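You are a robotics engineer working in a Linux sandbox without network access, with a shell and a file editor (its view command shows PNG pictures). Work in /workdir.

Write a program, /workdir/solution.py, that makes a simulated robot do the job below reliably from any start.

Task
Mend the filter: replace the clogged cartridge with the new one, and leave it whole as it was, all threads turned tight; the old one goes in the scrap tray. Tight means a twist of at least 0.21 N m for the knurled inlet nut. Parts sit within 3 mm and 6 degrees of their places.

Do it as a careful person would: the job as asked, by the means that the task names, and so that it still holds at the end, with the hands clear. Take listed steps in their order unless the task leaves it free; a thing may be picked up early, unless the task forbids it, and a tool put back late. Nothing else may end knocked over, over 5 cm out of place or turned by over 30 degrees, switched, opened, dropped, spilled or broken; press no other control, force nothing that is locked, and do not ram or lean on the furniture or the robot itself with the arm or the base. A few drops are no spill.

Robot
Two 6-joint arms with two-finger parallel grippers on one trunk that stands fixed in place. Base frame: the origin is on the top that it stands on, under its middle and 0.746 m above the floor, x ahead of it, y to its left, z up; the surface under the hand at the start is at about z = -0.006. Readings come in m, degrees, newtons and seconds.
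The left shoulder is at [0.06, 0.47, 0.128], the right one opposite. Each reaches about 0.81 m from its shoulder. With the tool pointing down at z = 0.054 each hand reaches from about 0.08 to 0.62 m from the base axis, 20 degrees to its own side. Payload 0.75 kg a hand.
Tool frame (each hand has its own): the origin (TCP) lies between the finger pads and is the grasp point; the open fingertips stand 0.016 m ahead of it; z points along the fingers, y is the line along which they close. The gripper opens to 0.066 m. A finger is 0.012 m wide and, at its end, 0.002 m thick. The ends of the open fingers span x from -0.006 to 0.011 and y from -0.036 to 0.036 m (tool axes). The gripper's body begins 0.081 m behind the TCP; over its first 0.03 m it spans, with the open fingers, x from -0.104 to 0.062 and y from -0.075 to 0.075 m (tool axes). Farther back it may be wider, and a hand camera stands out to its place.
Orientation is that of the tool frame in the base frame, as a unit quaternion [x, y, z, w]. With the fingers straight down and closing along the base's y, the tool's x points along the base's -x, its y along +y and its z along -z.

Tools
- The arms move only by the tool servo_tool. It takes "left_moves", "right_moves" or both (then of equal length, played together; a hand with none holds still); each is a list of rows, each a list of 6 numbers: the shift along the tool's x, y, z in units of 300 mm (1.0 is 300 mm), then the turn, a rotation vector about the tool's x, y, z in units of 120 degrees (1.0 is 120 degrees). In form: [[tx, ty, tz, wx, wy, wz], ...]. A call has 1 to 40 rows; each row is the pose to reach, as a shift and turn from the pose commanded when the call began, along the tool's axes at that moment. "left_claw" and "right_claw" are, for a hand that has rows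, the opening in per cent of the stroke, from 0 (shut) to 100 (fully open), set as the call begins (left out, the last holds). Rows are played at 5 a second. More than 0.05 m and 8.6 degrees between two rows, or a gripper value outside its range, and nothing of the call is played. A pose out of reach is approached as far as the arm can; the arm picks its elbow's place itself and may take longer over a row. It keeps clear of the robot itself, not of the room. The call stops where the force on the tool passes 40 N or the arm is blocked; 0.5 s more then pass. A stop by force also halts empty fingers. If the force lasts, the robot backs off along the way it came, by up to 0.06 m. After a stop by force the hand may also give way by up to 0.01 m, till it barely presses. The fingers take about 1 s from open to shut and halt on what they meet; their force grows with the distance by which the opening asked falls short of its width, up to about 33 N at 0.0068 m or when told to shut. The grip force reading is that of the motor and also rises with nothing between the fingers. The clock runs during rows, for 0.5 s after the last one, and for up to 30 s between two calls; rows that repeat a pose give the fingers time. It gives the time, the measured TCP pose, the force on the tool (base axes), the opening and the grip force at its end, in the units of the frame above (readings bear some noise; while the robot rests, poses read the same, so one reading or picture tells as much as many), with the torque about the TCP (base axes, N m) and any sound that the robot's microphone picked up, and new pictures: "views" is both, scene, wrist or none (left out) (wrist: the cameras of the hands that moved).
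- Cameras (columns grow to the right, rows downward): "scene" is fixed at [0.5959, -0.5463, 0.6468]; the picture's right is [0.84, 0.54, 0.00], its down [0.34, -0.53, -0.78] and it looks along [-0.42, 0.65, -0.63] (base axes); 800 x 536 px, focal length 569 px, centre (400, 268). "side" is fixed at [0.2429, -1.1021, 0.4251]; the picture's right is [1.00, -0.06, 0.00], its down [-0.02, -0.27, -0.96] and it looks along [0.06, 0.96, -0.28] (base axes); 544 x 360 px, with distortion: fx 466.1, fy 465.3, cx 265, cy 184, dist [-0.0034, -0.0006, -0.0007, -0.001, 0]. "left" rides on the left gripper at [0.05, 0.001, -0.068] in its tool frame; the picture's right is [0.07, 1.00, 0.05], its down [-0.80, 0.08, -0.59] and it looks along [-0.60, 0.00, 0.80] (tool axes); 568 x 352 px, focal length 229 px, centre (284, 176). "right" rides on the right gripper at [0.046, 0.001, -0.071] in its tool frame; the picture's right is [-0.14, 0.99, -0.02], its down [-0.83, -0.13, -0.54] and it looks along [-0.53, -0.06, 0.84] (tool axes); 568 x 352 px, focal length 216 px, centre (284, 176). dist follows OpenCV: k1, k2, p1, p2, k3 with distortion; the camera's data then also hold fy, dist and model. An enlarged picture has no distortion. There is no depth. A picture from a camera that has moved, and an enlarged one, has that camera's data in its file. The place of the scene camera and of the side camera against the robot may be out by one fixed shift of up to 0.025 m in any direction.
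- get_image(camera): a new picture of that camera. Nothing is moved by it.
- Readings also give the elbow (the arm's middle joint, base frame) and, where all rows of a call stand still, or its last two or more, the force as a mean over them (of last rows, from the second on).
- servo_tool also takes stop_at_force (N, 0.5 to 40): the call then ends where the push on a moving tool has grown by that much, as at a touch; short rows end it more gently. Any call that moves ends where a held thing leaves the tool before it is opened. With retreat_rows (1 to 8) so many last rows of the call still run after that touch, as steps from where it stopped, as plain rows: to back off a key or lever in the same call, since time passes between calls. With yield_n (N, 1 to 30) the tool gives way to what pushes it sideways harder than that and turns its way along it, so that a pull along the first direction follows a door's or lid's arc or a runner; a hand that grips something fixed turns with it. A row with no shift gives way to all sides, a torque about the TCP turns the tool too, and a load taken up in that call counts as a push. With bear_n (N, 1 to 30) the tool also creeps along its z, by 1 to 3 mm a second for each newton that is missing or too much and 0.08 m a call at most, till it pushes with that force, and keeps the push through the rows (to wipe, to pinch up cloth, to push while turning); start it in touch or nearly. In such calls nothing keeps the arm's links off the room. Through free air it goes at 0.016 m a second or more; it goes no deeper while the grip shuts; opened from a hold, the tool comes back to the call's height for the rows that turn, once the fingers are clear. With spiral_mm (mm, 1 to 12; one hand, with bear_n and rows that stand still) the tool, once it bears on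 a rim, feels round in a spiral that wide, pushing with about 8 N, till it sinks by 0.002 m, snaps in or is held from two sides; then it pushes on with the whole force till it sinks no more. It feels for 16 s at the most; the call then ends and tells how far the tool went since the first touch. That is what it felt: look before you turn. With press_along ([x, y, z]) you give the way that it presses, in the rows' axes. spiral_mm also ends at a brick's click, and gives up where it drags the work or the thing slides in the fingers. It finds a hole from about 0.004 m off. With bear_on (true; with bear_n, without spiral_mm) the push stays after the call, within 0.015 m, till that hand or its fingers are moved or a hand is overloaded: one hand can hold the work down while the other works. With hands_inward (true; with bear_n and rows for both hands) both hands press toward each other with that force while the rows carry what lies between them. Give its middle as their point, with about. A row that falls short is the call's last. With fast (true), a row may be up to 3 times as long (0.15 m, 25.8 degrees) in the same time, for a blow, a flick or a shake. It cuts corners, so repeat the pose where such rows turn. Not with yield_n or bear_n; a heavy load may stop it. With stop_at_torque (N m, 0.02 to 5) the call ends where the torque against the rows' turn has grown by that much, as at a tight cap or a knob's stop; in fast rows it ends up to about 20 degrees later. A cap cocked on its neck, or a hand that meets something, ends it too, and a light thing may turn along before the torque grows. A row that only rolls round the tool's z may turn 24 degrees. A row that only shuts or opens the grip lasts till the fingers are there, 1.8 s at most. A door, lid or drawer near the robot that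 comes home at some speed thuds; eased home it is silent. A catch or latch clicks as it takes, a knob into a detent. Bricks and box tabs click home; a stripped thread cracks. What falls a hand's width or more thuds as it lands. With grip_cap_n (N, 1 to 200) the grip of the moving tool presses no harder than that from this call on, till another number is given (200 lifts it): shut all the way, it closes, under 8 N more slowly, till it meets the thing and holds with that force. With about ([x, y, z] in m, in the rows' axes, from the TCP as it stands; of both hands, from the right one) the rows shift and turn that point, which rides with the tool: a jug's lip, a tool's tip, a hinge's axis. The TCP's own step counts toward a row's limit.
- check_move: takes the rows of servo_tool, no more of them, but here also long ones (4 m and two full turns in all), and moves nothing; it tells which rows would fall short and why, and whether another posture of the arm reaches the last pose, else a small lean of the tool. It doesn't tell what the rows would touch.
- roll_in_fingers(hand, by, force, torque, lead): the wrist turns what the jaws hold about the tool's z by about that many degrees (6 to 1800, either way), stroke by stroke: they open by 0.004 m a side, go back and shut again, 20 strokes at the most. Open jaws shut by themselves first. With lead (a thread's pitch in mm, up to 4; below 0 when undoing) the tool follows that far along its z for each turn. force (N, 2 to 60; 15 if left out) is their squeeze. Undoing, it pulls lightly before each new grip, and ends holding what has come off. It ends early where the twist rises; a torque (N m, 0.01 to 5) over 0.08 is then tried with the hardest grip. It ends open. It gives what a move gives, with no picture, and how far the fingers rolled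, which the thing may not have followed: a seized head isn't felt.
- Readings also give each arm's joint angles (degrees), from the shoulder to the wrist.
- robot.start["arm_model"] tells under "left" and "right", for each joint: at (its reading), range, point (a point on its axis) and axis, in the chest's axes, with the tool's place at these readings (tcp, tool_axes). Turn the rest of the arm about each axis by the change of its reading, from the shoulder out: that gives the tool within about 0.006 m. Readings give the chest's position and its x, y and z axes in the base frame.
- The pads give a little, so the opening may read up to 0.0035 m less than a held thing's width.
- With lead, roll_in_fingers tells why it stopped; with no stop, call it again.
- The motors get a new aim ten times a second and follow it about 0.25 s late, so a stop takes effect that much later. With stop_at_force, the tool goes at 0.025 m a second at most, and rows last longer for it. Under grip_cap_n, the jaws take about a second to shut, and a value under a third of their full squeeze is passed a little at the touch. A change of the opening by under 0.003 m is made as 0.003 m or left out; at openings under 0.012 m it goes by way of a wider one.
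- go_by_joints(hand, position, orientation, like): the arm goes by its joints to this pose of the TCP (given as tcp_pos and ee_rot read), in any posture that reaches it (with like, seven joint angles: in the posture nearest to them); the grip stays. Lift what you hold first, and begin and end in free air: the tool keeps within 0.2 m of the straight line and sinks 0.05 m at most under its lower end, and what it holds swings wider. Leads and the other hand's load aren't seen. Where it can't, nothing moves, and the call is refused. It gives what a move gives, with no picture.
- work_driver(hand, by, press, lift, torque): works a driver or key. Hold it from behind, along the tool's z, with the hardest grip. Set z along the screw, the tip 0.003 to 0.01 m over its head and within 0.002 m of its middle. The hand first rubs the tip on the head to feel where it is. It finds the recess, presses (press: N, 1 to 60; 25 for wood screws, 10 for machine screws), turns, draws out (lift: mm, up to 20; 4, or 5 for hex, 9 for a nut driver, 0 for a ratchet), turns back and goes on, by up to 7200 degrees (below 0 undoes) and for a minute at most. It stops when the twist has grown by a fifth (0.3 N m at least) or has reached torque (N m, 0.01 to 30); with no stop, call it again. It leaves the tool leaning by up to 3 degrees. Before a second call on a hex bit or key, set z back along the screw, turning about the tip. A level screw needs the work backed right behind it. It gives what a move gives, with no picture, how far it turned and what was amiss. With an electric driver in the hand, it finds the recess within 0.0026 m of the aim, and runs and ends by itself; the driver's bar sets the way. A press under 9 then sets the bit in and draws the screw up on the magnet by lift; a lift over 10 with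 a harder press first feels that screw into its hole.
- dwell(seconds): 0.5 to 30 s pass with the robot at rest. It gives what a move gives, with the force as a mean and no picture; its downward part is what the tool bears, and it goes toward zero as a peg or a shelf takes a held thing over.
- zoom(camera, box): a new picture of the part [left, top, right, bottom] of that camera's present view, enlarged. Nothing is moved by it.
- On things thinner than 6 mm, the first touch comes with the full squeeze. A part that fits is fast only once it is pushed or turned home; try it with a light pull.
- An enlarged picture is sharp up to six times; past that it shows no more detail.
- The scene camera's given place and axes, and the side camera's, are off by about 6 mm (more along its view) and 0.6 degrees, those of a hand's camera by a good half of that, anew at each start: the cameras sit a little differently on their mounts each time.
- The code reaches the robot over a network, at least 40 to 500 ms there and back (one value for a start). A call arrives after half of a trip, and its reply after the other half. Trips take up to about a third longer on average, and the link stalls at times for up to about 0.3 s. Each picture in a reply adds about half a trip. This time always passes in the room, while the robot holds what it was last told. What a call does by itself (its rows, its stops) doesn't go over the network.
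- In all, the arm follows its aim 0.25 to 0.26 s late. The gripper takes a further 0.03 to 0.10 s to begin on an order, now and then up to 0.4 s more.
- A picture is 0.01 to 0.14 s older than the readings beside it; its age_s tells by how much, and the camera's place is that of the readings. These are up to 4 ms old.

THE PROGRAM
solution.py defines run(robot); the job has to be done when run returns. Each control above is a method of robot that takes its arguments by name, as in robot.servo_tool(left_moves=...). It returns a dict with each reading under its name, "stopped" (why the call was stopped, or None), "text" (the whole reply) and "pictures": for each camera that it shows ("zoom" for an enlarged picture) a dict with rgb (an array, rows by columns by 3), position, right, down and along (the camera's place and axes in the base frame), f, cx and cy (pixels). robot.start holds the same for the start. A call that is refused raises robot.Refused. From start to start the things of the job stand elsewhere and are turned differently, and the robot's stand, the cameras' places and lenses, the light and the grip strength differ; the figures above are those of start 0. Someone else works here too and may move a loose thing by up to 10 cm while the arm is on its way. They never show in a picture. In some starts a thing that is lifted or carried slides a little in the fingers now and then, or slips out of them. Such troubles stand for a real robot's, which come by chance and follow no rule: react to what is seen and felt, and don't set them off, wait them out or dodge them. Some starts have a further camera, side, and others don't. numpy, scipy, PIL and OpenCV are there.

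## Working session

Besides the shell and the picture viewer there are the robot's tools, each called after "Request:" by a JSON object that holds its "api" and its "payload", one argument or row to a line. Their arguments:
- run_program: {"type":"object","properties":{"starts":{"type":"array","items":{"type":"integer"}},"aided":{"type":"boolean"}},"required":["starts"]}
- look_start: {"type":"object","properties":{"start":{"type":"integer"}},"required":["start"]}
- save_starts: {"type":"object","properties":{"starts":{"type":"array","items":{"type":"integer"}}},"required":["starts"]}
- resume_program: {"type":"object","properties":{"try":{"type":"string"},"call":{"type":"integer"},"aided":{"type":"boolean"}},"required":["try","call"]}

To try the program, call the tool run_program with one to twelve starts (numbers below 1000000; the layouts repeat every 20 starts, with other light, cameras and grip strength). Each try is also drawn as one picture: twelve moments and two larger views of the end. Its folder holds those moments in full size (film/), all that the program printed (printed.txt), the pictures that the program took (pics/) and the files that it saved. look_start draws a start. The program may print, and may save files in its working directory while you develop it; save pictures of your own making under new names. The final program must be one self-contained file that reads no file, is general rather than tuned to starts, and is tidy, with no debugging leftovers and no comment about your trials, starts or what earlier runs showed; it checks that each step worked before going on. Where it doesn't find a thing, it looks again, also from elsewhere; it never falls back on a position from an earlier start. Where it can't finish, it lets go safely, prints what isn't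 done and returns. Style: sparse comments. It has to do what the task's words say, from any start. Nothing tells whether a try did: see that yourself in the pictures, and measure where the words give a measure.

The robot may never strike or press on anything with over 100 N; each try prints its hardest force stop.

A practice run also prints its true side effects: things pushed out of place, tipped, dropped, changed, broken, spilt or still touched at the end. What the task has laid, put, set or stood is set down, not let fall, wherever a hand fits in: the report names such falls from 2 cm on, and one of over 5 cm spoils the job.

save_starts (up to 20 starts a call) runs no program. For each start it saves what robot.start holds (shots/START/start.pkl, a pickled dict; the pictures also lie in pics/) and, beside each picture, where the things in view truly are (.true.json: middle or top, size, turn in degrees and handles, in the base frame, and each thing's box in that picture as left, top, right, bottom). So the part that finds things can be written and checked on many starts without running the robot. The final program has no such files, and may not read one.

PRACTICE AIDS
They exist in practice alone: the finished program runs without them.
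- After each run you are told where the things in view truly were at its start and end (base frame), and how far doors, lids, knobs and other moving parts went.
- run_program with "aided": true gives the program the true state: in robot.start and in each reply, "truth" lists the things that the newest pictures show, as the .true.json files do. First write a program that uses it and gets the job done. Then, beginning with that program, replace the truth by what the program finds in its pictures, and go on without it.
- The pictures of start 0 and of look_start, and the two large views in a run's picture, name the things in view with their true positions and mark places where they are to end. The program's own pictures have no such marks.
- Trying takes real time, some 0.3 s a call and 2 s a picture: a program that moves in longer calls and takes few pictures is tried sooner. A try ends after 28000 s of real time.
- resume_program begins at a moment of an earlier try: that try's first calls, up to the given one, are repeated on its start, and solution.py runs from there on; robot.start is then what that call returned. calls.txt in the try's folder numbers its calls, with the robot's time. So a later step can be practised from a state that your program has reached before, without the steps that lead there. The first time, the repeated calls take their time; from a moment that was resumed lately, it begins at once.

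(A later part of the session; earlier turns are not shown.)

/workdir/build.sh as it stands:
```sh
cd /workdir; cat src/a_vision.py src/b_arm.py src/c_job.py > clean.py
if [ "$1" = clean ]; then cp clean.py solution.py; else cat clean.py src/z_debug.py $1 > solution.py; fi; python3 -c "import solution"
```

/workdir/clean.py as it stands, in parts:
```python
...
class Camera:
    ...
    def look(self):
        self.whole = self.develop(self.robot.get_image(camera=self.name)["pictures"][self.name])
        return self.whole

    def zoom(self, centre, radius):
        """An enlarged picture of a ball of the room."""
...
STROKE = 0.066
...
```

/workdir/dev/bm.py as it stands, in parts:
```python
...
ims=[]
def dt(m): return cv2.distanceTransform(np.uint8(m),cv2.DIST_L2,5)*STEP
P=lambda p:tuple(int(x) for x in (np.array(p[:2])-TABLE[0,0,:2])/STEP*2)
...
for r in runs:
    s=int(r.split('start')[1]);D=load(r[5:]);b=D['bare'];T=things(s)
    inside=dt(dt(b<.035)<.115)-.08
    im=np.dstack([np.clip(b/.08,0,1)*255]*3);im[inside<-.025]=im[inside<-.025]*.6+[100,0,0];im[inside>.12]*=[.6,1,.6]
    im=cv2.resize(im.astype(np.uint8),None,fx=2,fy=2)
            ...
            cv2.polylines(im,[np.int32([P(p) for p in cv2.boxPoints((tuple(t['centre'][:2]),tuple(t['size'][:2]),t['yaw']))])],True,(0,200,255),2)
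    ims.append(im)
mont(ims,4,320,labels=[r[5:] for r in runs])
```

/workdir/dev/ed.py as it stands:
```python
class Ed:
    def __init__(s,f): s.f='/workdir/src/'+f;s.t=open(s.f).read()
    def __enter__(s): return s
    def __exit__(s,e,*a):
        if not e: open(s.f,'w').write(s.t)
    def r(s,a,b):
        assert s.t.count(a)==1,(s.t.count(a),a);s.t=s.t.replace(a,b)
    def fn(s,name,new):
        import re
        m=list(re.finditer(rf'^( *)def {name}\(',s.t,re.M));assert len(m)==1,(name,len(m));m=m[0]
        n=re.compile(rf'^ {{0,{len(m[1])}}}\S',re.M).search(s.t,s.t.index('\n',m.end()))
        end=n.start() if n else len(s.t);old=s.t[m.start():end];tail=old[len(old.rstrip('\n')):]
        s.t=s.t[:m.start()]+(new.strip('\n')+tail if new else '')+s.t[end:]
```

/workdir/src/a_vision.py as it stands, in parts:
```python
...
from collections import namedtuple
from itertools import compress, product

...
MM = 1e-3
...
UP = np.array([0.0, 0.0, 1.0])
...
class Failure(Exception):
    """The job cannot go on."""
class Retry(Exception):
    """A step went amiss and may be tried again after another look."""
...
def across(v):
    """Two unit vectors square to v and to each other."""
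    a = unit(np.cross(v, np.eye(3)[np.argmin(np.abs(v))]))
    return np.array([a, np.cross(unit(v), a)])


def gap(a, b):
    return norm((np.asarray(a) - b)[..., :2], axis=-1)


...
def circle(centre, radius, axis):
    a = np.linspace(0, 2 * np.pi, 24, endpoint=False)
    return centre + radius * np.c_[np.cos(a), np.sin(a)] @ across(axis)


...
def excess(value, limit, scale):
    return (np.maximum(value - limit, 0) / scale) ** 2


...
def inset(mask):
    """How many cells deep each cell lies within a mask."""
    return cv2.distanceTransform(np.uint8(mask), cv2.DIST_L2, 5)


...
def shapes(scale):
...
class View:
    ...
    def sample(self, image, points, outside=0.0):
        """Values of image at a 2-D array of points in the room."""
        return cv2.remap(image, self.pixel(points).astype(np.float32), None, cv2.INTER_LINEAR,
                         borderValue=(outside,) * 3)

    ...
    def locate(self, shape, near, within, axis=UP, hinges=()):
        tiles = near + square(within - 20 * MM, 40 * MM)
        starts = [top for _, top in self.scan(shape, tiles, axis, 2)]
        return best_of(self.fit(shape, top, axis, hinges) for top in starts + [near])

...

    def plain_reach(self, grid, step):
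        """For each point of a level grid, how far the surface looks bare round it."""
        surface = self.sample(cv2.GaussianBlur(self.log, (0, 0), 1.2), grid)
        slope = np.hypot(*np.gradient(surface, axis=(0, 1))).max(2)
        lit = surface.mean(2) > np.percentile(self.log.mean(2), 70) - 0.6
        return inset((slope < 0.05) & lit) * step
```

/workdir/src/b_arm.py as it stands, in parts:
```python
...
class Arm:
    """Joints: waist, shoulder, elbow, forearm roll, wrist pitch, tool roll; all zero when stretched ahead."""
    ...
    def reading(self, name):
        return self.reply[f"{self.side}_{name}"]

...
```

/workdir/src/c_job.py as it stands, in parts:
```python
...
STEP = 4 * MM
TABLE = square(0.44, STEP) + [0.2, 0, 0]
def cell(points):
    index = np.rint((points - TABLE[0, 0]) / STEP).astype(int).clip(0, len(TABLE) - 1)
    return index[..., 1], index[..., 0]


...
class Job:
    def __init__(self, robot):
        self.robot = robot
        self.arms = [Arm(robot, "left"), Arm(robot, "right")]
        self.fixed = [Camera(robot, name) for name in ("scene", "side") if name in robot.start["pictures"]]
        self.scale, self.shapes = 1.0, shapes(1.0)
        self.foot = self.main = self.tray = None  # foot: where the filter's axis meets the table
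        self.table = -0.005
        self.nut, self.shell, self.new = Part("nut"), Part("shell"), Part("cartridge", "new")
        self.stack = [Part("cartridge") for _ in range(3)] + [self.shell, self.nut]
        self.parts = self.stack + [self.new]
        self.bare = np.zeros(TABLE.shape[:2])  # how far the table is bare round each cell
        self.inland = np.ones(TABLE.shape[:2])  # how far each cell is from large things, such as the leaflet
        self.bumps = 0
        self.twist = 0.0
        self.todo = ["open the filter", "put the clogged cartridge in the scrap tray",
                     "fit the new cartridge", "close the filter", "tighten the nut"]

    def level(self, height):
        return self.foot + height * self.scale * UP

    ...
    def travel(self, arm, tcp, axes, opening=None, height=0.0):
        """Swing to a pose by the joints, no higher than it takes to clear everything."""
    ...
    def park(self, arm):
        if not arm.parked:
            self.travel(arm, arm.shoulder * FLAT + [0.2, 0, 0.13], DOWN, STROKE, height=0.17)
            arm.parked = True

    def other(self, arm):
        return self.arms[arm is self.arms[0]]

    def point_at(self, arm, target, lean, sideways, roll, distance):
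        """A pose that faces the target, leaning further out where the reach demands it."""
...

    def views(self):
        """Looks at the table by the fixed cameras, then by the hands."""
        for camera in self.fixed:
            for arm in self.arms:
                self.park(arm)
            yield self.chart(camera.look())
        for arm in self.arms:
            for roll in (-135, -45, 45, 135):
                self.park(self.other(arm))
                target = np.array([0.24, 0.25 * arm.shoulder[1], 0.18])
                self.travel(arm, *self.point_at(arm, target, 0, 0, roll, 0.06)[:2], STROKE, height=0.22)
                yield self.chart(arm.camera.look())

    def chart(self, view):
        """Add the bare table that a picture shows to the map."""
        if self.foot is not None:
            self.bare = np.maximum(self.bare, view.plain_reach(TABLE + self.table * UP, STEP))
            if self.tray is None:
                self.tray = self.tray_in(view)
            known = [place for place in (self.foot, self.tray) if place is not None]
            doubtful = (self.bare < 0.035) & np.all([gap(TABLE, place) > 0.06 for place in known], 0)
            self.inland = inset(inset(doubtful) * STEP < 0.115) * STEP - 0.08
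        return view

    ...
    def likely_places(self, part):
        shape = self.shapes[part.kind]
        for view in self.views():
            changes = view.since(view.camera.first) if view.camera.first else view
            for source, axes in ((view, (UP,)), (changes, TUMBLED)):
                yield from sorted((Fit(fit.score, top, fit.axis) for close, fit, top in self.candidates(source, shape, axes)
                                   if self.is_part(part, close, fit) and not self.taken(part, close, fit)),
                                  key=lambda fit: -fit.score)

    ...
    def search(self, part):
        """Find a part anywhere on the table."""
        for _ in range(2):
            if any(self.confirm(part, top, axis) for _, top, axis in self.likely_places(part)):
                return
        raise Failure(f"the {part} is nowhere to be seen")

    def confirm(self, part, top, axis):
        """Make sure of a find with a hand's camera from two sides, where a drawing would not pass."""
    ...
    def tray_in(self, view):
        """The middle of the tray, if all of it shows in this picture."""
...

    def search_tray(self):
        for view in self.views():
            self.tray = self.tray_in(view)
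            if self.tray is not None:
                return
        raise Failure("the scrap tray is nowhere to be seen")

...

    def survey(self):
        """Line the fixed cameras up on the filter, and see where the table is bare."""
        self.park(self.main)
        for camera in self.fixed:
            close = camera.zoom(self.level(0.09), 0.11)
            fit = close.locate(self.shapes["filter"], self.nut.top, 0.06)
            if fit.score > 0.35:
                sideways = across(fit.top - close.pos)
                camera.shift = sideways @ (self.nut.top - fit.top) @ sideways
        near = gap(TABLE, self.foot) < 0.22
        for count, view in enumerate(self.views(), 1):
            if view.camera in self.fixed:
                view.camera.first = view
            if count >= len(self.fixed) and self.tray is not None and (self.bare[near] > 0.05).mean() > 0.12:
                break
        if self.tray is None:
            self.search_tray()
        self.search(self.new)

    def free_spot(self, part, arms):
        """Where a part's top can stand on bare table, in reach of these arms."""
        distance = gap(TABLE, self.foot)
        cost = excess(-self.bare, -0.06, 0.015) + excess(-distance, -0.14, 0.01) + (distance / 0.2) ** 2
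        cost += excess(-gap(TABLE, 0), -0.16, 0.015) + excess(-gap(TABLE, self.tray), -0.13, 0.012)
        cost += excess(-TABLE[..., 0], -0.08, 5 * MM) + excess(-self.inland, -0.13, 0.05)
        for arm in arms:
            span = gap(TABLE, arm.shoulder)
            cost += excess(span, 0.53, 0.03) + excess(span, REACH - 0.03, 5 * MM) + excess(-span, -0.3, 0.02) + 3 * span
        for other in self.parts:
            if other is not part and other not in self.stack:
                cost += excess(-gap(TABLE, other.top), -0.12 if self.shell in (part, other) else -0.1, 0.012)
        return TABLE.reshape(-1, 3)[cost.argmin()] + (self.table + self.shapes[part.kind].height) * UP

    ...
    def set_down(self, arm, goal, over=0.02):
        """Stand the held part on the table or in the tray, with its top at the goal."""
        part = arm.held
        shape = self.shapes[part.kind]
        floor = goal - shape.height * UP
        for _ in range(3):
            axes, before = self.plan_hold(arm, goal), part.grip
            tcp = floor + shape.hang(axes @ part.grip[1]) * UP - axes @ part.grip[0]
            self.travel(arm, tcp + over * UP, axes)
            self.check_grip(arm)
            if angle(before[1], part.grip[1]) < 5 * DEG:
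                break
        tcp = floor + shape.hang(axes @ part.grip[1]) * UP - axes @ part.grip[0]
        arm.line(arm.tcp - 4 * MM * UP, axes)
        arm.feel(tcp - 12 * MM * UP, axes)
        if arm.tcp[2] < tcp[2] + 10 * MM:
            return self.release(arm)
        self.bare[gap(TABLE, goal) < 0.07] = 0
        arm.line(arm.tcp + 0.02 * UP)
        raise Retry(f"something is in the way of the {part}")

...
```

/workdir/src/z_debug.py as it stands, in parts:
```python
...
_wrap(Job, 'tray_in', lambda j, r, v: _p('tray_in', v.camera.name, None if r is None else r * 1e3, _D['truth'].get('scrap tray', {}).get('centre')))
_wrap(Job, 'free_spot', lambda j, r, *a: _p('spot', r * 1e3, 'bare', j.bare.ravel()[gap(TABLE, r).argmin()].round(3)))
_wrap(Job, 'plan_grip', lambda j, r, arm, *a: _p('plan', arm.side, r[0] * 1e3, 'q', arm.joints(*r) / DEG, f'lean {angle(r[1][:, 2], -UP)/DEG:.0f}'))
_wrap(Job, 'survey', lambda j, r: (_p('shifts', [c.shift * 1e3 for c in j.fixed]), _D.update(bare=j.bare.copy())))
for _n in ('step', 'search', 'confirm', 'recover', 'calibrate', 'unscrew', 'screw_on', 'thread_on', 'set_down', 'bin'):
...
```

View /workdir/pics/a.png

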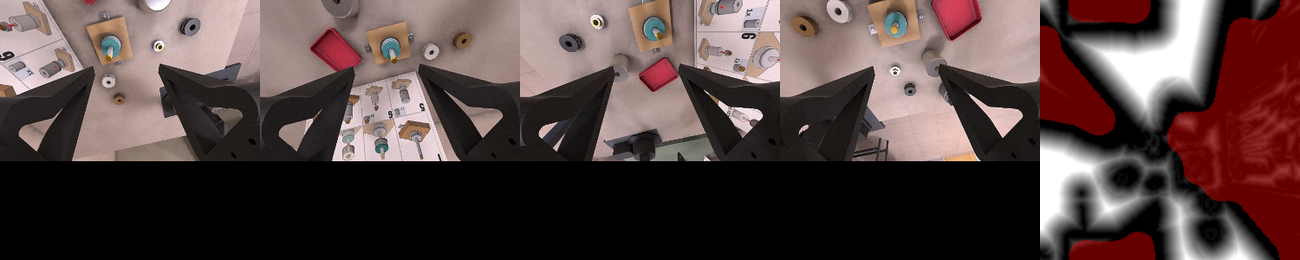

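```bash
cd /workdir && cat > /tmp/e.py <<'E'
import sys; sys.path.insert(0,'dev')
from ed import Ed
with Ed('a_vision.py') as e:
    e.fn('plain_reach','''
    def plain(self, grid, step):
        """Which points of a level grid lie in wide patches that look bare."""
        surface = self.sample(cv2.GaussianBlur(self.log, (0, 0), 1.2), grid)
        slope = np.hypot(*np.gradient(surface, axis=(0, 1))).max(2)
        lit = surface.mean(2) > np.percentile(self.log.mean(2), 70) - 0.6
        cores = inset((slope < 0.05) & lit) * step > 0.028
        return inset(~cores) * step < 0.028
''')
with Ed('c_job.py') as e:
    e.r('''        self.bare = np.zeros(TABLE.shape[:2])  # how far the table is bare round each cell
''','''        self.bare = np.zeros(TABLE.shape[:2], bool)
''')
    e.fn('views','''
    def views(self):
        """Looks at the table by the fixed cameras, then by the hands."""
        for camera in self.fixed:
            for arm in self.arms:
                self.park(arm)
            yield camera.look()
        for arm in sorted(self.arms, key=lambda arm: arm is not self.main):
            yield from self.sweep(arm)

    def sweep(self, arm):
        """Looks all round by a hand's camera from over the middle of its side."""
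        target = np.array([0.24, 0.25 * arm.shoulder[1], 0.19])
        for roll in range(-150, 151, 50):
            self.park(self.other(arm))
            self.travel(arm, *self.point_at(arm, target, 0, 0, roll, 0.06)[:2], STROKE, height=0.22)
            yield arm.camera.look()
''')
    e.fn('chart','''
    def chart(self, view):
        """Add the bare table that a picture shows to the map."""
        self.bare |= view.plain(TABLE + self.table * UP, STEP)
        known = [gap(TABLE, place) < 0.09 for place in (self.foot, self.tray) if place is not None]
        self.inland = inset(inset(~np.any([self.bare, *known], 0)) * STEP < 0.08) * STEP - 0.08
''')
    e.r('''                return
        raise Failure(f"the {part} is nowhere to be seen")
''','''                return
            for view in self.views():
                self.chart(view)
        raise Failure(f"the {part} is nowhere to be seen")
''')
    e.fn('survey','''
    def survey(self):
        """Map the table, line the fixed cameras up on the filter, and find the tray and the new cartridge."""
        views = list(self.sweep(self.main))
        self.park(self.main)
        for camera in self.fixed:
            close = camera.zoom(self.level(0.09), 0.11)
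            fit = close.locate(self.shapes["filter"], self.nut.top, 0.06)
            if fit.score > 0.35:
                sideways = across(fit.top - close.pos)
                camera.shift = sideways @ (self.nut.top - fit.top) @ sideways
            camera.first = camera.look()
        self.search_tray(views + [camera.first for camera in self.fixed])
        for view in views:
            self.chart(view)
        self.search(self.new)
''')
    e.fn('search_tray','''
    def search_tray(self, taken=()):
        for view in chain(taken, self.views()):
            tray = self.tray_in(view)
            if tray is not None:
                self.tray = tray
                return
        raise Failure("the scrap tray is nowhere to be seen")
''')
    e.r("cost = excess(-self.bare, -0.06, 0.015) + excess","cost = excess(-inset(self.bare) * STEP, -0.06, 0.012) + excess")
    e.r("self.bare[gap(TABLE, goal) < 0.07] = 0","self.bare[gap(TABLE, goal) < 0.04] = False")
with Ed('a_vision.py') as e: e.r("import compress","import chain, compress")
with Ed('z_debug.py') as e:
    e.r("j.bare.ravel()[gap(TABLE, r).argmin()].round(3)","inset(j.bare)[cell(r)] * 4, 'inland', j.inland[cell(r)].round(3)")
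    e.r("_D.update(bare=j.bare.copy())","_D.update(bare=(j.bare.copy(), j.inland.copy()))")
t=open('dev/bm.py').read()
t=t.replace("b=D['bare'];","b,inside=D['bare'];b=dt(b);").replace("    inside=dt(dt(b<.035)<.115)-.08\n","")
t=t.replace("    ims.append(im)","""    import re
    for m in re.findall(r'spot \\[(.*?)\\]',open(r+'/log.txt').read()): cv2.circle(im,P(np.array(m.split(),float)/1e3),10,(255,0,255),2)
    ims.append(im)""")
open('dev/bm.py','w').write(t)
E
python3 /tmp/e.py && sh build.sh; for s in 2 12; do awk '/STEP new cartridge filter/{f=1} f' runs/016_start$s/log.txt | grep "THREAD\|settle\|feel\|>>\|sight" | cut -c1-110 | grep -A3 THREAD | grep -v "^--\|THREAD"; awk '/SCREW_ON/{f=1} f' runs/016_start$s/log.txt | grep "roll" | sed -E 's/^\[ *([0-9]+).*roll ([0-9]+) (\w+) \[.* ([0-9.]+) *\] q ([-0-9.]+) F \[.*, ([-0-9.]+)\] Tz ([-0-9.]+).*/#\1 \2 \3 z\4 q\5 Fz\6 T\7/' | sed 's/False//' | tr '\n' '|'; echo; done
```

```text
[283   462]   settle [-0.5 -0.2  1.6] rot [ 0.4  0.3 -0.1] calls 7
[299   482]   feel True left [ 0.  -0.5 10.3] F [-1.1, 0.8, 10.1]
[303   486]  sight new cartridge True [194.6 156.9  87.3] TRUE err [-3.4 -0.1 -0.7] tilt 0
[318   507]   settle [-0.2  0.1  4.7] rot [-0.1  0.  -0.1] calls 2
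[330   522]   feel True left [-0.2 -0.8 10.1] F [0.2, -0.4, 12.6]
[334   526]  sight carbon cartridge True [194.7 157.  109.9] TRUE err [-3.3  0.  -2.1] tilt 0
[354   556]   settle [-0.4  0.4  1.6] rot [ 0.4  0.1 -0.1] calls 2
[375   582]   feel True left [ 0.2 -0.8 10.6] F [0.3, 1.1, 8.3]
[379   586]  sight shell True [194.1 156.8 116.2] TRUE err [-3.9 -0.2 -1.8] tilt 0
[402   617]   settle [-0.5  0.1  2.9] rot [ 0.1  0.1 -0.1] calls 2
[406   622]   feel True left [-0.2 -0.1 11. ] F [-0.4, 1.1, 6.7]
[483   842]  sight nut True [193.8 157.  143.3] TRUE err [-4.2 -1.  -1.7] tilt 0
#408 87  z149.5 q89.5 Fz1.9 T0.03|#413 180  z152. q89.5 Fz1.1 T0.06|#417 179  z151.4 q89.3 Fz0.5 T-0.01|#424 179  z150.1 q89.1 Fz0.1 T0.03|#429 179  z148.1 q89.3 Fz-3.0 T0.06|#434 179  z149.1 q89.2 Fz0.1 T0.04|#440 179  z145.9 q89.4 Fz-0.4 T0.04|#445 179  z144.8 q89.8 Fz0.6 T0.04|#453 179  z145.5 q89.4 Fz-0.7 T0.05|#460 179  z145.6 q89.8 Fz-0.2 T0.02|#466 180  z144.7 q89.7 Fz4.7 T0.04|#472 180  z143.9 q89.5 Fz-0.7 T0.0|#476 180 True z143.7 q-54.4 Fz1.2 T-0.04|#477 1  z143.7 q-54.4 Fz0.8 T0.07|#478 1  z143.6 q-54.3 Fz1.4 T0.21|#479 1  z143.7 q-53.9 Fz-0.2 T0.29|#480 1  z143.7 q-53.1 Fz0.2 T0.35|
[266   487]   settle [ 0.1 -0.2 -1.1] rot [ 0.3 -0.   0.1] calls 6
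[270   493]   feel True left [ 0.7 -0.  58.3] F [-1.3, 4.4, -1.2]
[277   505]   feel True left [-0.7 -0.6 11.4] F [-3.6, 7.3, 0.0]
[300   541]   settle [-0.2 -0.9 -0.4] rot [-0.  -0.  -0.1] calls 7
[307   551]   feel True left [-0.2 -0.4 11.2] F [2.3, -5.4, 11.2]
[311   555]  sight carbon cartridge True [279.9  -0.6 107.8] TRUE err [10.9  1.4 -0.2] tilt 0
[333   590]   settle [ 0.2  0.  -0.7] rot [-0.6  0.2 -0. ] calls 6
[344   608]   feel True left [-0.  -0.6 13.7] F [-2.7, 7.6, 0.9]
[348   612]  sight shell True [279.9   0.3 114.5] TRUE err [10.9  2.3  0.5] tilt 0
[368   644]   settle [0.4 0.1 2.9] rot [ 0.2  0.1 -0.3] calls 2
[370   647]   feel False left [ 0.5 -0.5 10.6] F [2.3, -2.9, 7.6]
[436   856]  sight nut True [280.   0. 140.] TRUE err [11.  2.  1.] tilt 0
#372 95  z147.6 q89.0 Fz6.5 T0.01|#378 179  z148.9 q89.6 Fz0.7 T0.08|#384 179  z148.2 q89.5 Fz0.2 T0.02|#389 179  z145.7 q89.7 Fz0.1 T0.02|#393 180  z144.2 q89.6 Fz0.8 T0.02|#397 179  z143.5 q89.1 Fz-0.5 T0.03|#401 179  z143.6 q89.4 Fz0.8 T0.01|#405 180  z143. q89.2 Fz0.8 T0.05|#411 179  z142.5 q89.6 Fz7.2 T0.07|#417 179  z141.3 q89.2 Fz8.1 T0.03|#423 179  z140.6 q89.4 Fz0.1 T0.03|#429 180 True z139.5 q50.8 Fz6.2 T-0.01|#430 1  z139.4 q50.8 Fz3.0 T0.08|#431 1  z139.4 q50.8 Fz0.4 T0.22|#432 1  z139.4 q51.4 Fz-0.4 T0.3|#433 1  z139.4 q52.0 Fz3.5 T0.4|
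```

```bash
cd /workdir && cat > /tmp/e.py <<'E'
import sys; sys.path.insert(0,'dev')
from ed import Ed
with Ed('b_arm.py') as e:
    e.r('''            if cut or (self.tcp[2] - z > 2.5 * MM and self.reading("contact_force")[2] > force):
''','''            short, push = self.tcp[2] - z, self.reading("contact_force")[2]
            if cut or (short > 2.5 * MM and push > force) or (short > 6 * MM and z == tcp[2]):
''')
E
python3 /tmp/e.py && sh build.sh; cat > dev/drop.py <<'E'
_rng = np.random.default_rng(); _follow = Arm.follow; _drops = {}
def _dropping(arm, path, free=True, **o):
    p = arm.held
    if p and free and len(path) > 6 and _drops.get(p, 0) < 2 and sum(_drops.values()) < 6 and _rng.random() < .55:
        k = int(len(path) * _rng.uniform(.05, .75)) + 1; _drops[p] = _drops.get(p, 0) + 1
        _follow(arm, path[:k], free, **o); arm.held = None; p.lost = True
        _follow(arm, path[k:k + 4], False, claw=STROKE)
        raise Retry(f'DROP {p}')
    return _follow(arm, path, free, **o)
Arm.follow = _dropping
E
```

```text
(no output)
```

Request:
{"api": "run_program", "payload": {
  "starts": [1,2,5,6,8,9,13,14,15,16,18,19],
  "aided": true
}}

```text
start 1: the program ran to its end; ended at 1810 s after 575 calls; force stops 0; side effects: none; picture: runs/017_start1/film.png
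truly, at the start (base frame, m): new cartridge middle [0.101, -0.025, 0.006], turned 69.0 degrees; filter shell middle [0.254, 0.14, 0.075], turned -93.0 degrees; knurled inlet nut middle [0.254, 0.14, 0.131], turned -173.0 degrees; scrap top [0.272, -0.014, -0.002], turned -77.0 degrees; scrap tray middle [0.272, -0.014, 0.005], turned -77.0 degrees; leaflet middle [0.499, 0.146, 0.125], turned -80.0 degrees
truly, at the end (base frame, m): new cartridge middle [0.101, -0.025, 0.006], turned 69.0 degrees; filter shell middle [0.254, 0.14, 0.075], turned -93.0 degrees; knurled inlet nut middle [0.254, 0.14, 0.131], turned -173.0 degrees; scrap top [0.272, -0.014, -0.002], turned -77.0 degrees; leaflet middle [0.54, 0.175, 0.125], turned -90.0 degrees
Stopped: the new cartridge is nowhere to be seen. Not done: open the filter, put the clogged cartridge in the scrap tray, fit the new cartridge, close the filter, tighten the nut.

start 2: the program ran to its end; ended at 894 s after 510 calls; force stops 0; side effects: none; picture: runs/017_start2/film.png
truly, at the start (base frame, m): new cartridge middle [0.206, -0.029, 0.005], turned -155.0 degrees; filter shell middle [0.198, 0.158, 0.077], turned -82.0 degrees; knurled inlet nut middle [0.198, 0.158, 0.131], turned -82.0 degrees; scrap top [0.285, -0.142, -0.003], turned -87.0 degrees; leaflet middle [0.458, 0.111, 0.127], turned -88.0 degrees
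truly, at the end (base frame, m): new cartridge middle [0.198, 0.157, 0.077], turned -144.0 degrees; filter shell middle [0.198, 0.158, 0.077], turned -84.0 degrees; knurled inlet nut middle [0.198, 0.158, 0.131], turned -115.0 degrees; clogged cartridge middle [0.284, -0.136, 0.009], turned -134.0 degrees; scrap top [0.285, -0.142, -0.003], turned -87.0 degrees; scrap tray middle [0.285, -0.142, 0.003], turned -87.0 degrees; leaflet middle [0.458, 0.111, 0.127], turned -88.0 degrees
The filter is mended; the nut took 0.32 N m.

start 5: the program ran to its end; ended at 811 s after 448 calls; force stops 0; side effects: none; picture: runs/017_start5/film.png
truly, at the start (base frame, m): new cartridge middle [0.34, 0.252, 0.012], turned 150.0 degrees; filter shell middle [0.281, 0.135, 0.084], turned -94.0 degrees; knurled inlet nut middle [0.281, 0.135, 0.141], turned -31.0 degrees; scrap top [0.26, -0.021, 0.004], turned -160.0 degrees
truly, at the end (base frame, m): new cartridge middle [0.281, 0.134, 0.084], turned 161.0 degrees; filter shell middle [0.281, 0.135, 0.084], turned -95.0 degrees; knurled inlet nut middle [0.281, 0.135, 0.139], turned -10.0 degrees; clogged cartridge middle [0.261, -0.02, 0.016], turned -108.0 degrees; scrap top [0.26, -0.021, 0.004], turned -160.0 degrees
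the shell is not where it was
The filter is mended; the nut took 0.30 N m.

start 6: the program ran to its end; ended at 760 s after 449 calls; force stops 0; side effects: none; picture: runs/017_start6/film.png
truly, at the start (base frame, m): new cartridge middle [0.262, 0.133, 0.003], turned -5.0 degrees; filter shell middle [0.139, 0.086, 0.073], turned -83.0 degrees; knurled inlet nut middle [0.139, 0.086, 0.128], turned -95.0 degrees; scrap top [0.204, -0.135, -0.005], turned -28.0 degrees; leaflet middle [0.455, 0.186, 0.116], turned -82.0 degrees
truly, at the end (base frame, m): new cartridge middle [0.139, 0.085, 0.073], turned -65.0 degrees; filter shell middle [0.139, 0.085, 0.073], turned -103.0 degrees; knurled inlet nut middle [0.139, 0.086, 0.127], turned -175.0 degrees; clogged cartridge middle [0.204, -0.128, 0.007], turned -129.0 degrees; scrap top [0.204, -0.135, -0.005], turned -28.0 degrees; leaflet middle [0.455, 0.186, 0.116], turned -82.0 degrees; scrap tray middle [0.204, -0.135, 0.002], turned -28.0 degrees
The filter is mended; the nut took 0.37 N m.

start 8: the program ran to its end; ended at 940 s after 481 calls; force stops 0; side effects: none; picture: runs/017_start8/film.png
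truly, at the start (base frame, m): new cartridge middle [0.284, 0.153, 0.009], turned -74.0 degrees; filter shell middle [0.266, 0.068, 0.079], turned -84.0 degrees; knurled inlet nut middle [0.266, 0.068, 0.136], turned 103.0 degrees; scrap top [0.359, -0.21, -0.001], turned -87.0 degrees; scrap tray middle [0.359, -0.21, 0.006], turned -87.0 degrees; leaflet middle [0.537, -0.031, 0.138], turned -76.0 degrees
truly, at the end (base frame, m): new cartridge middle [0.266, 0.068, 0.079], turned 145.0 degrees; filter shell middle [0.266, 0.068, 0.079], turned -103.0 degrees; knurled inlet nut middle [0.266, 0.068, 0.134], turned -153.0 degrees; clogged cartridge middle [0.362, -0.209, 0.011], turned -143.0 degrees; scrap top [0.359, -0.21, -0.001], turned -87.0 degrees; scrap tray middle [0.359, -0.21, 0.006], turned -87.0 degrees
The filter is mended; the nut took 0.32 N m.

start 9: the program ran to its end; ended at 1054 s after 489 calls; force stops 0; side effects: none; picture: runs/017_start9/film.png
truly, at the start (base frame, m): new cartridge middle [0.278, 0.036, 0.002], turned -61.0 degrees; filter shell middle [0.229, 0.122, 0.074], turned -84.0 degrees; knurled inlet nut middle [0.229, 0.122, 0.13], turned 118.0 degrees; scrap top [0.307, -0.149, -0.006], turned -82.0 degrees; scrap tray middle [0.307, -0.149, 0.001], turned -82.0 degrees; leaflet middle [0.565, 0.199, 0.133], turned -83.0 degrees
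truly, at the end (base frame, m): new cartridge middle [0.229, 0.122, 0.074], turned -62.0 degrees; filter shell middle [0.229, 0.122, 0.074], turned -53.0 degrees; knurled inlet nut middle [0.229, 0.122, 0.129], turned -17.0 degrees; clogged cartridge middle [0.31, -0.146, 0.006], turned -134.0 degrees; scrap top [0.307, -0.149, -0.006], turned -82.0 degrees; scrap tray middle [0.307, -0.149, 0.001], turned -82.0 degrees; leaflet middle [0.565, 0.199, 0.133], turned -83.0 degrees
The filter is mended; the nut took 0.37 N m.

start 13: the program ran to its end; ended at 1042 s after 514 calls; force stops 0; side effects: none; picture: runs/017_start13/film.png
truly, at the start (base frame, m): new cartridge middle [0.325, 0.113, 0.006], turned -28.0 degrees; filter shell middle [0.237, 0.172, 0.078], turned -76.0 degrees; knurled inlet nut middle [0.237, 0.172, 0.132], turned -76.0 degrees; scrap top [0.383, -0.106, -0.002], turned -75.0 degrees; leaflet middle [0.502, 0.212, 0.117], turned -91.0 degrees
truly, at the end (base frame, m): new cartridge middle [0.237, 0.171, 0.078], turned -46.0 degrees; filter shell middle [0.237, 0.171, 0.078], turned -65.0 degrees; knurled inlet nut middle [0.237, 0.172, 0.132], turned -85.0 degrees; clogged cartridge middle [0.38, -0.098, 0.01], turned -106.0 degrees; scrap top [0.379, -0.104, -0.002], turned -75.0 degrees; leaflet middle [0.502, 0.212, 0.117], turned -91.0 degrees; scrap tray middle [0.379, -0.104, 0.005], turned -75.0 degrees
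The filter is mended; the nut took 0.33 N m.

start 14: the program ran to its end; ended at 487 s after 348 calls; force stops 0; side effects: none; picture: runs/017_start14/film.png
truly, at the start (base frame, m): new cartridge middle [0.211, -0.107, 0.01], turned 78.0 degrees; filter shell middle [0.217, 0.094, 0.078], turned -99.0 degrees; knurled inlet nut middle [0.217, 0.094, 0.132], turned -62.0 degrees; scrap top [0.228, -0.233, 0.002], turned -111.0 degrees; leaflet middle [0.48, 0.014, 0.133], turned -112.0 degrees; scrap tray middle [0.228, -0.233, 0.009], turned -111.0 degrees
truly, at the end (base frame, m): new cartridge middle [0.211, -0.107, 0.01], turned 78.0 degrees; filter shell middle [0.217, 0.094, 0.078], turned -99.0 degrees; knurled inlet nut middle [0.235, 0.233, 0.011], turned 0.0 degrees; scrap top [0.228, -0.233, 0.002], turned -111.0 degrees; scrap tray middle [0.228, -0.233, 0.009], turned -111.0 degrees
the nut slipped out of the fingers
the fingers found no room beside the nut
the fingers found no room beside the nut
the fingers found no room beside the nut
the fingers found no room beside the nut
the fingers found no room beside the nut
the fingers found no room beside the nut
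the fingers found no room beside the nut
the fingers found no room beside the nut
the fingers found no room beside the nut
the fingers found no room beside the nut
the fingers found no room beside the nut
the fingers found no room beside the nut
the fingers found no room beside the nut
the fingers found no room beside the nut
Stopped: the nut could not be put aside. Not done: open the filter, put the clogged cartridge in the scrap tray, fit the new cartridge, close the filter, tighten the nut.

start 15: the program ran to its end; ended at 5411 s after 1681 calls; force stops 0; side effects: none; picture: runs/017_start15/film.png
truly, at the start (base frame, m): new cartridge middle [0.222, -0.014, 0.01], turned -44.0 degrees; filter shell middle [0.34, 0.011, 0.081], turned -98.0 degrees; knurled inlet nut middle [0.34, 0.011, 0.135], turned -98.0 degrees; scrap top [0.327, -0.22, 0.003], turned -46.0 degrees; scrap tray middle [0.327, -0.22, 0.009], turned -46.0 degrees; leaflet middle [0.628, -0.121, 0.123], turned -80.0 degrees
truly, at the end (base frame, m): filter shell middle [0.34, 0.011, 0.081], turned -102.0 degrees; knurled inlet nut middle [0.255, 0.154, 0.015], turned -115.0 degrees; clogged cartridge middle [0.325, -0.216, 0.014], turned -168.0 degrees; scrap top [0.327, -0.22, 0.003], turned -46.0 degrees; scrap tray middle [0.327, -0.22, 0.009], turned -46.0 degrees
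the nut sits askew in the fingers
the nut slipped out of the fingers
the nut is not where it was
the nut is not where it was
the nut is not where it was
the nut is not where it was
the nut is not where it was
the nut is not where it was
the nut is not where it was
the nut is not where it was
the nut is not where it was
the nut is not where it was
the nut is not where it was
the nut is not where it was
the nut is not where it was
the nut is not where it was
Stopped: the nut could not be put on the filter. Not done: tighten the nut.

start 16: the program ran to its end; ended at 692 s after 422 calls; force stops 0; side effects: none; picture: runs/017_start16/film.png
truly, at the start (base frame, m): new cartridge middle [0.342, 0.025, 0.011], turned 155.0 degrees; filter shell middle [0.243, 0.009, 0.08], turned -97.0 degrees; knurled inlet nut middle [0.243, 0.009, 0.134], turned 97.0 degrees; scrap top [0.134, -0.119, 0.003], turned -54.0 degrees; scrap tray middle [0.134, -0.119, 0.01], turned -54.0 degrees; leaflet middle [0.51, -0.025, 0.124], turned -90.0 degrees
truly, at the end (base frame, m): new cartridge middle [0.243, 0.008, 0.08], turned 147.0 degrees; carbon cartridge middle [0.243, 0.009, 0.103], turned -126.0 degrees; filter shell middle [0.242, 0.009, 0.08], turned -103.0 degrees; knurled inlet nut middle [0.243, 0.009, 0.133], turned -64.0 degrees; clogged cartridge middle [0.135, -0.122, 0.015], turned -99.0 degrees; scrap top [0.133, -0.119, 0.003], turned -54.0 degrees; scrap tray middle [0.133, -0.119, 0.01], turned -54.0 degrees
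the new cartridge is not where it was
The filter is mended; the nut took 0.31 N m.

start 18: the program ran to its end; ended at 958 s after 608 calls; force stops 0; side effects: none; picture: runs/017_start18/film.png
truly, at the start (base frame, m): new cartridge middle [0.352, 0.053, 0.011], turned -94.0 degrees; filter shell middle [0.264, 0.105, 0.082], turned -81.0 degrees; knurled inlet nut middle [0.264, 0.105, 0.136], turned 159.0 degrees; scrap top [0.264, -0.116, 0.003], turned -54.0 degrees; scrap tray middle [0.264, -0.116, 0.01], turned -54.0 degrees; leaflet middle [0.522, 0.25, 0.122], turned -75.0 degrees
truly, at the end (base frame, m): filter shell middle [0.264, 0.104, 0.082], turned -75.0 degrees; knurled inlet nut middle [0.271, 0.253, 0.013], turned 90.0 degrees; clogged cartridge middle [0.264, -0.112, 0.015], turned -121.0 degrees; scrap top [0.264, -0.116, 0.003], turned -54.0 degrees; leaflet middle [0.522, 0.25, 0.122], turned -75.0 degrees; scrap tray middle [0.264, -0.116, 0.01], turned -54.0 degrees
something is in the way of the shell
the nut slipped out of the fingers
the fingers found no room beside the nut
the fingers found no room beside the nut
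the fingers found no room beside the nut
the fingers found no room beside the nut
the fingers found no room beside the nut
the fingers found no room beside the nut
the fingers found no room beside the nut
the fingers found no room beside the nut
the fingers found no room beside the nut
the fingers found no room beside the nut
the fingers found no room beside the nut
the fingers found no room beside the nut
the nut slipped out of the fingers
the fingers found no room beside the nut
the fingers found no room beside the nut
Stopped: the nut could not be put on the filter. Not done: tighten the nut.

start 19: the program ran to its end; ended at 916 s after 509 calls; force stops 0; side effects: none; picture: runs/017_start19/film.png
truly, at the start (base frame, m): new cartridge middle [0.09, 0.087, 0.006], turned 93.0 degrees; filter shell middle [0.218, 0.052, 0.074], turned -84.0 degrees; knurled inlet nut middle [0.218, 0.052, 0.129], turned 168.0 degrees; scrap top [0.205, -0.195, -0.002], turned 98.0 degrees; leaflet middle [0.484, 0.085, 0.131], turned -79.0 degrees; scrap tray middle [0.205, -0.195, 0.005], turned 98.0 degrees
truly, at the end (base frame, m): new cartridge middle [0.218, 0.052, 0.074], turned 113.0 degrees; filter shell middle [0.218, 0.052, 0.074], turned -74.0 degrees; knurled inlet nut middle [0.218, 0.052, 0.126], turned -14.0 degrees; clogged cartridge middle [0.208, -0.192, 0.009], turned -94.0 degrees; scrap top [0.205, -0.195, -0.002], turned 98.0 degrees; scrap tray middle [0.205, -0.195, 0.005], turned 98.0 degrees; leaflet middle [0.484, 0.085, 0.131], turned -79.0 degrees
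the carbon cartridge slipped out of the fingers
The filter is mended; the nut took 0.33 N m.
```

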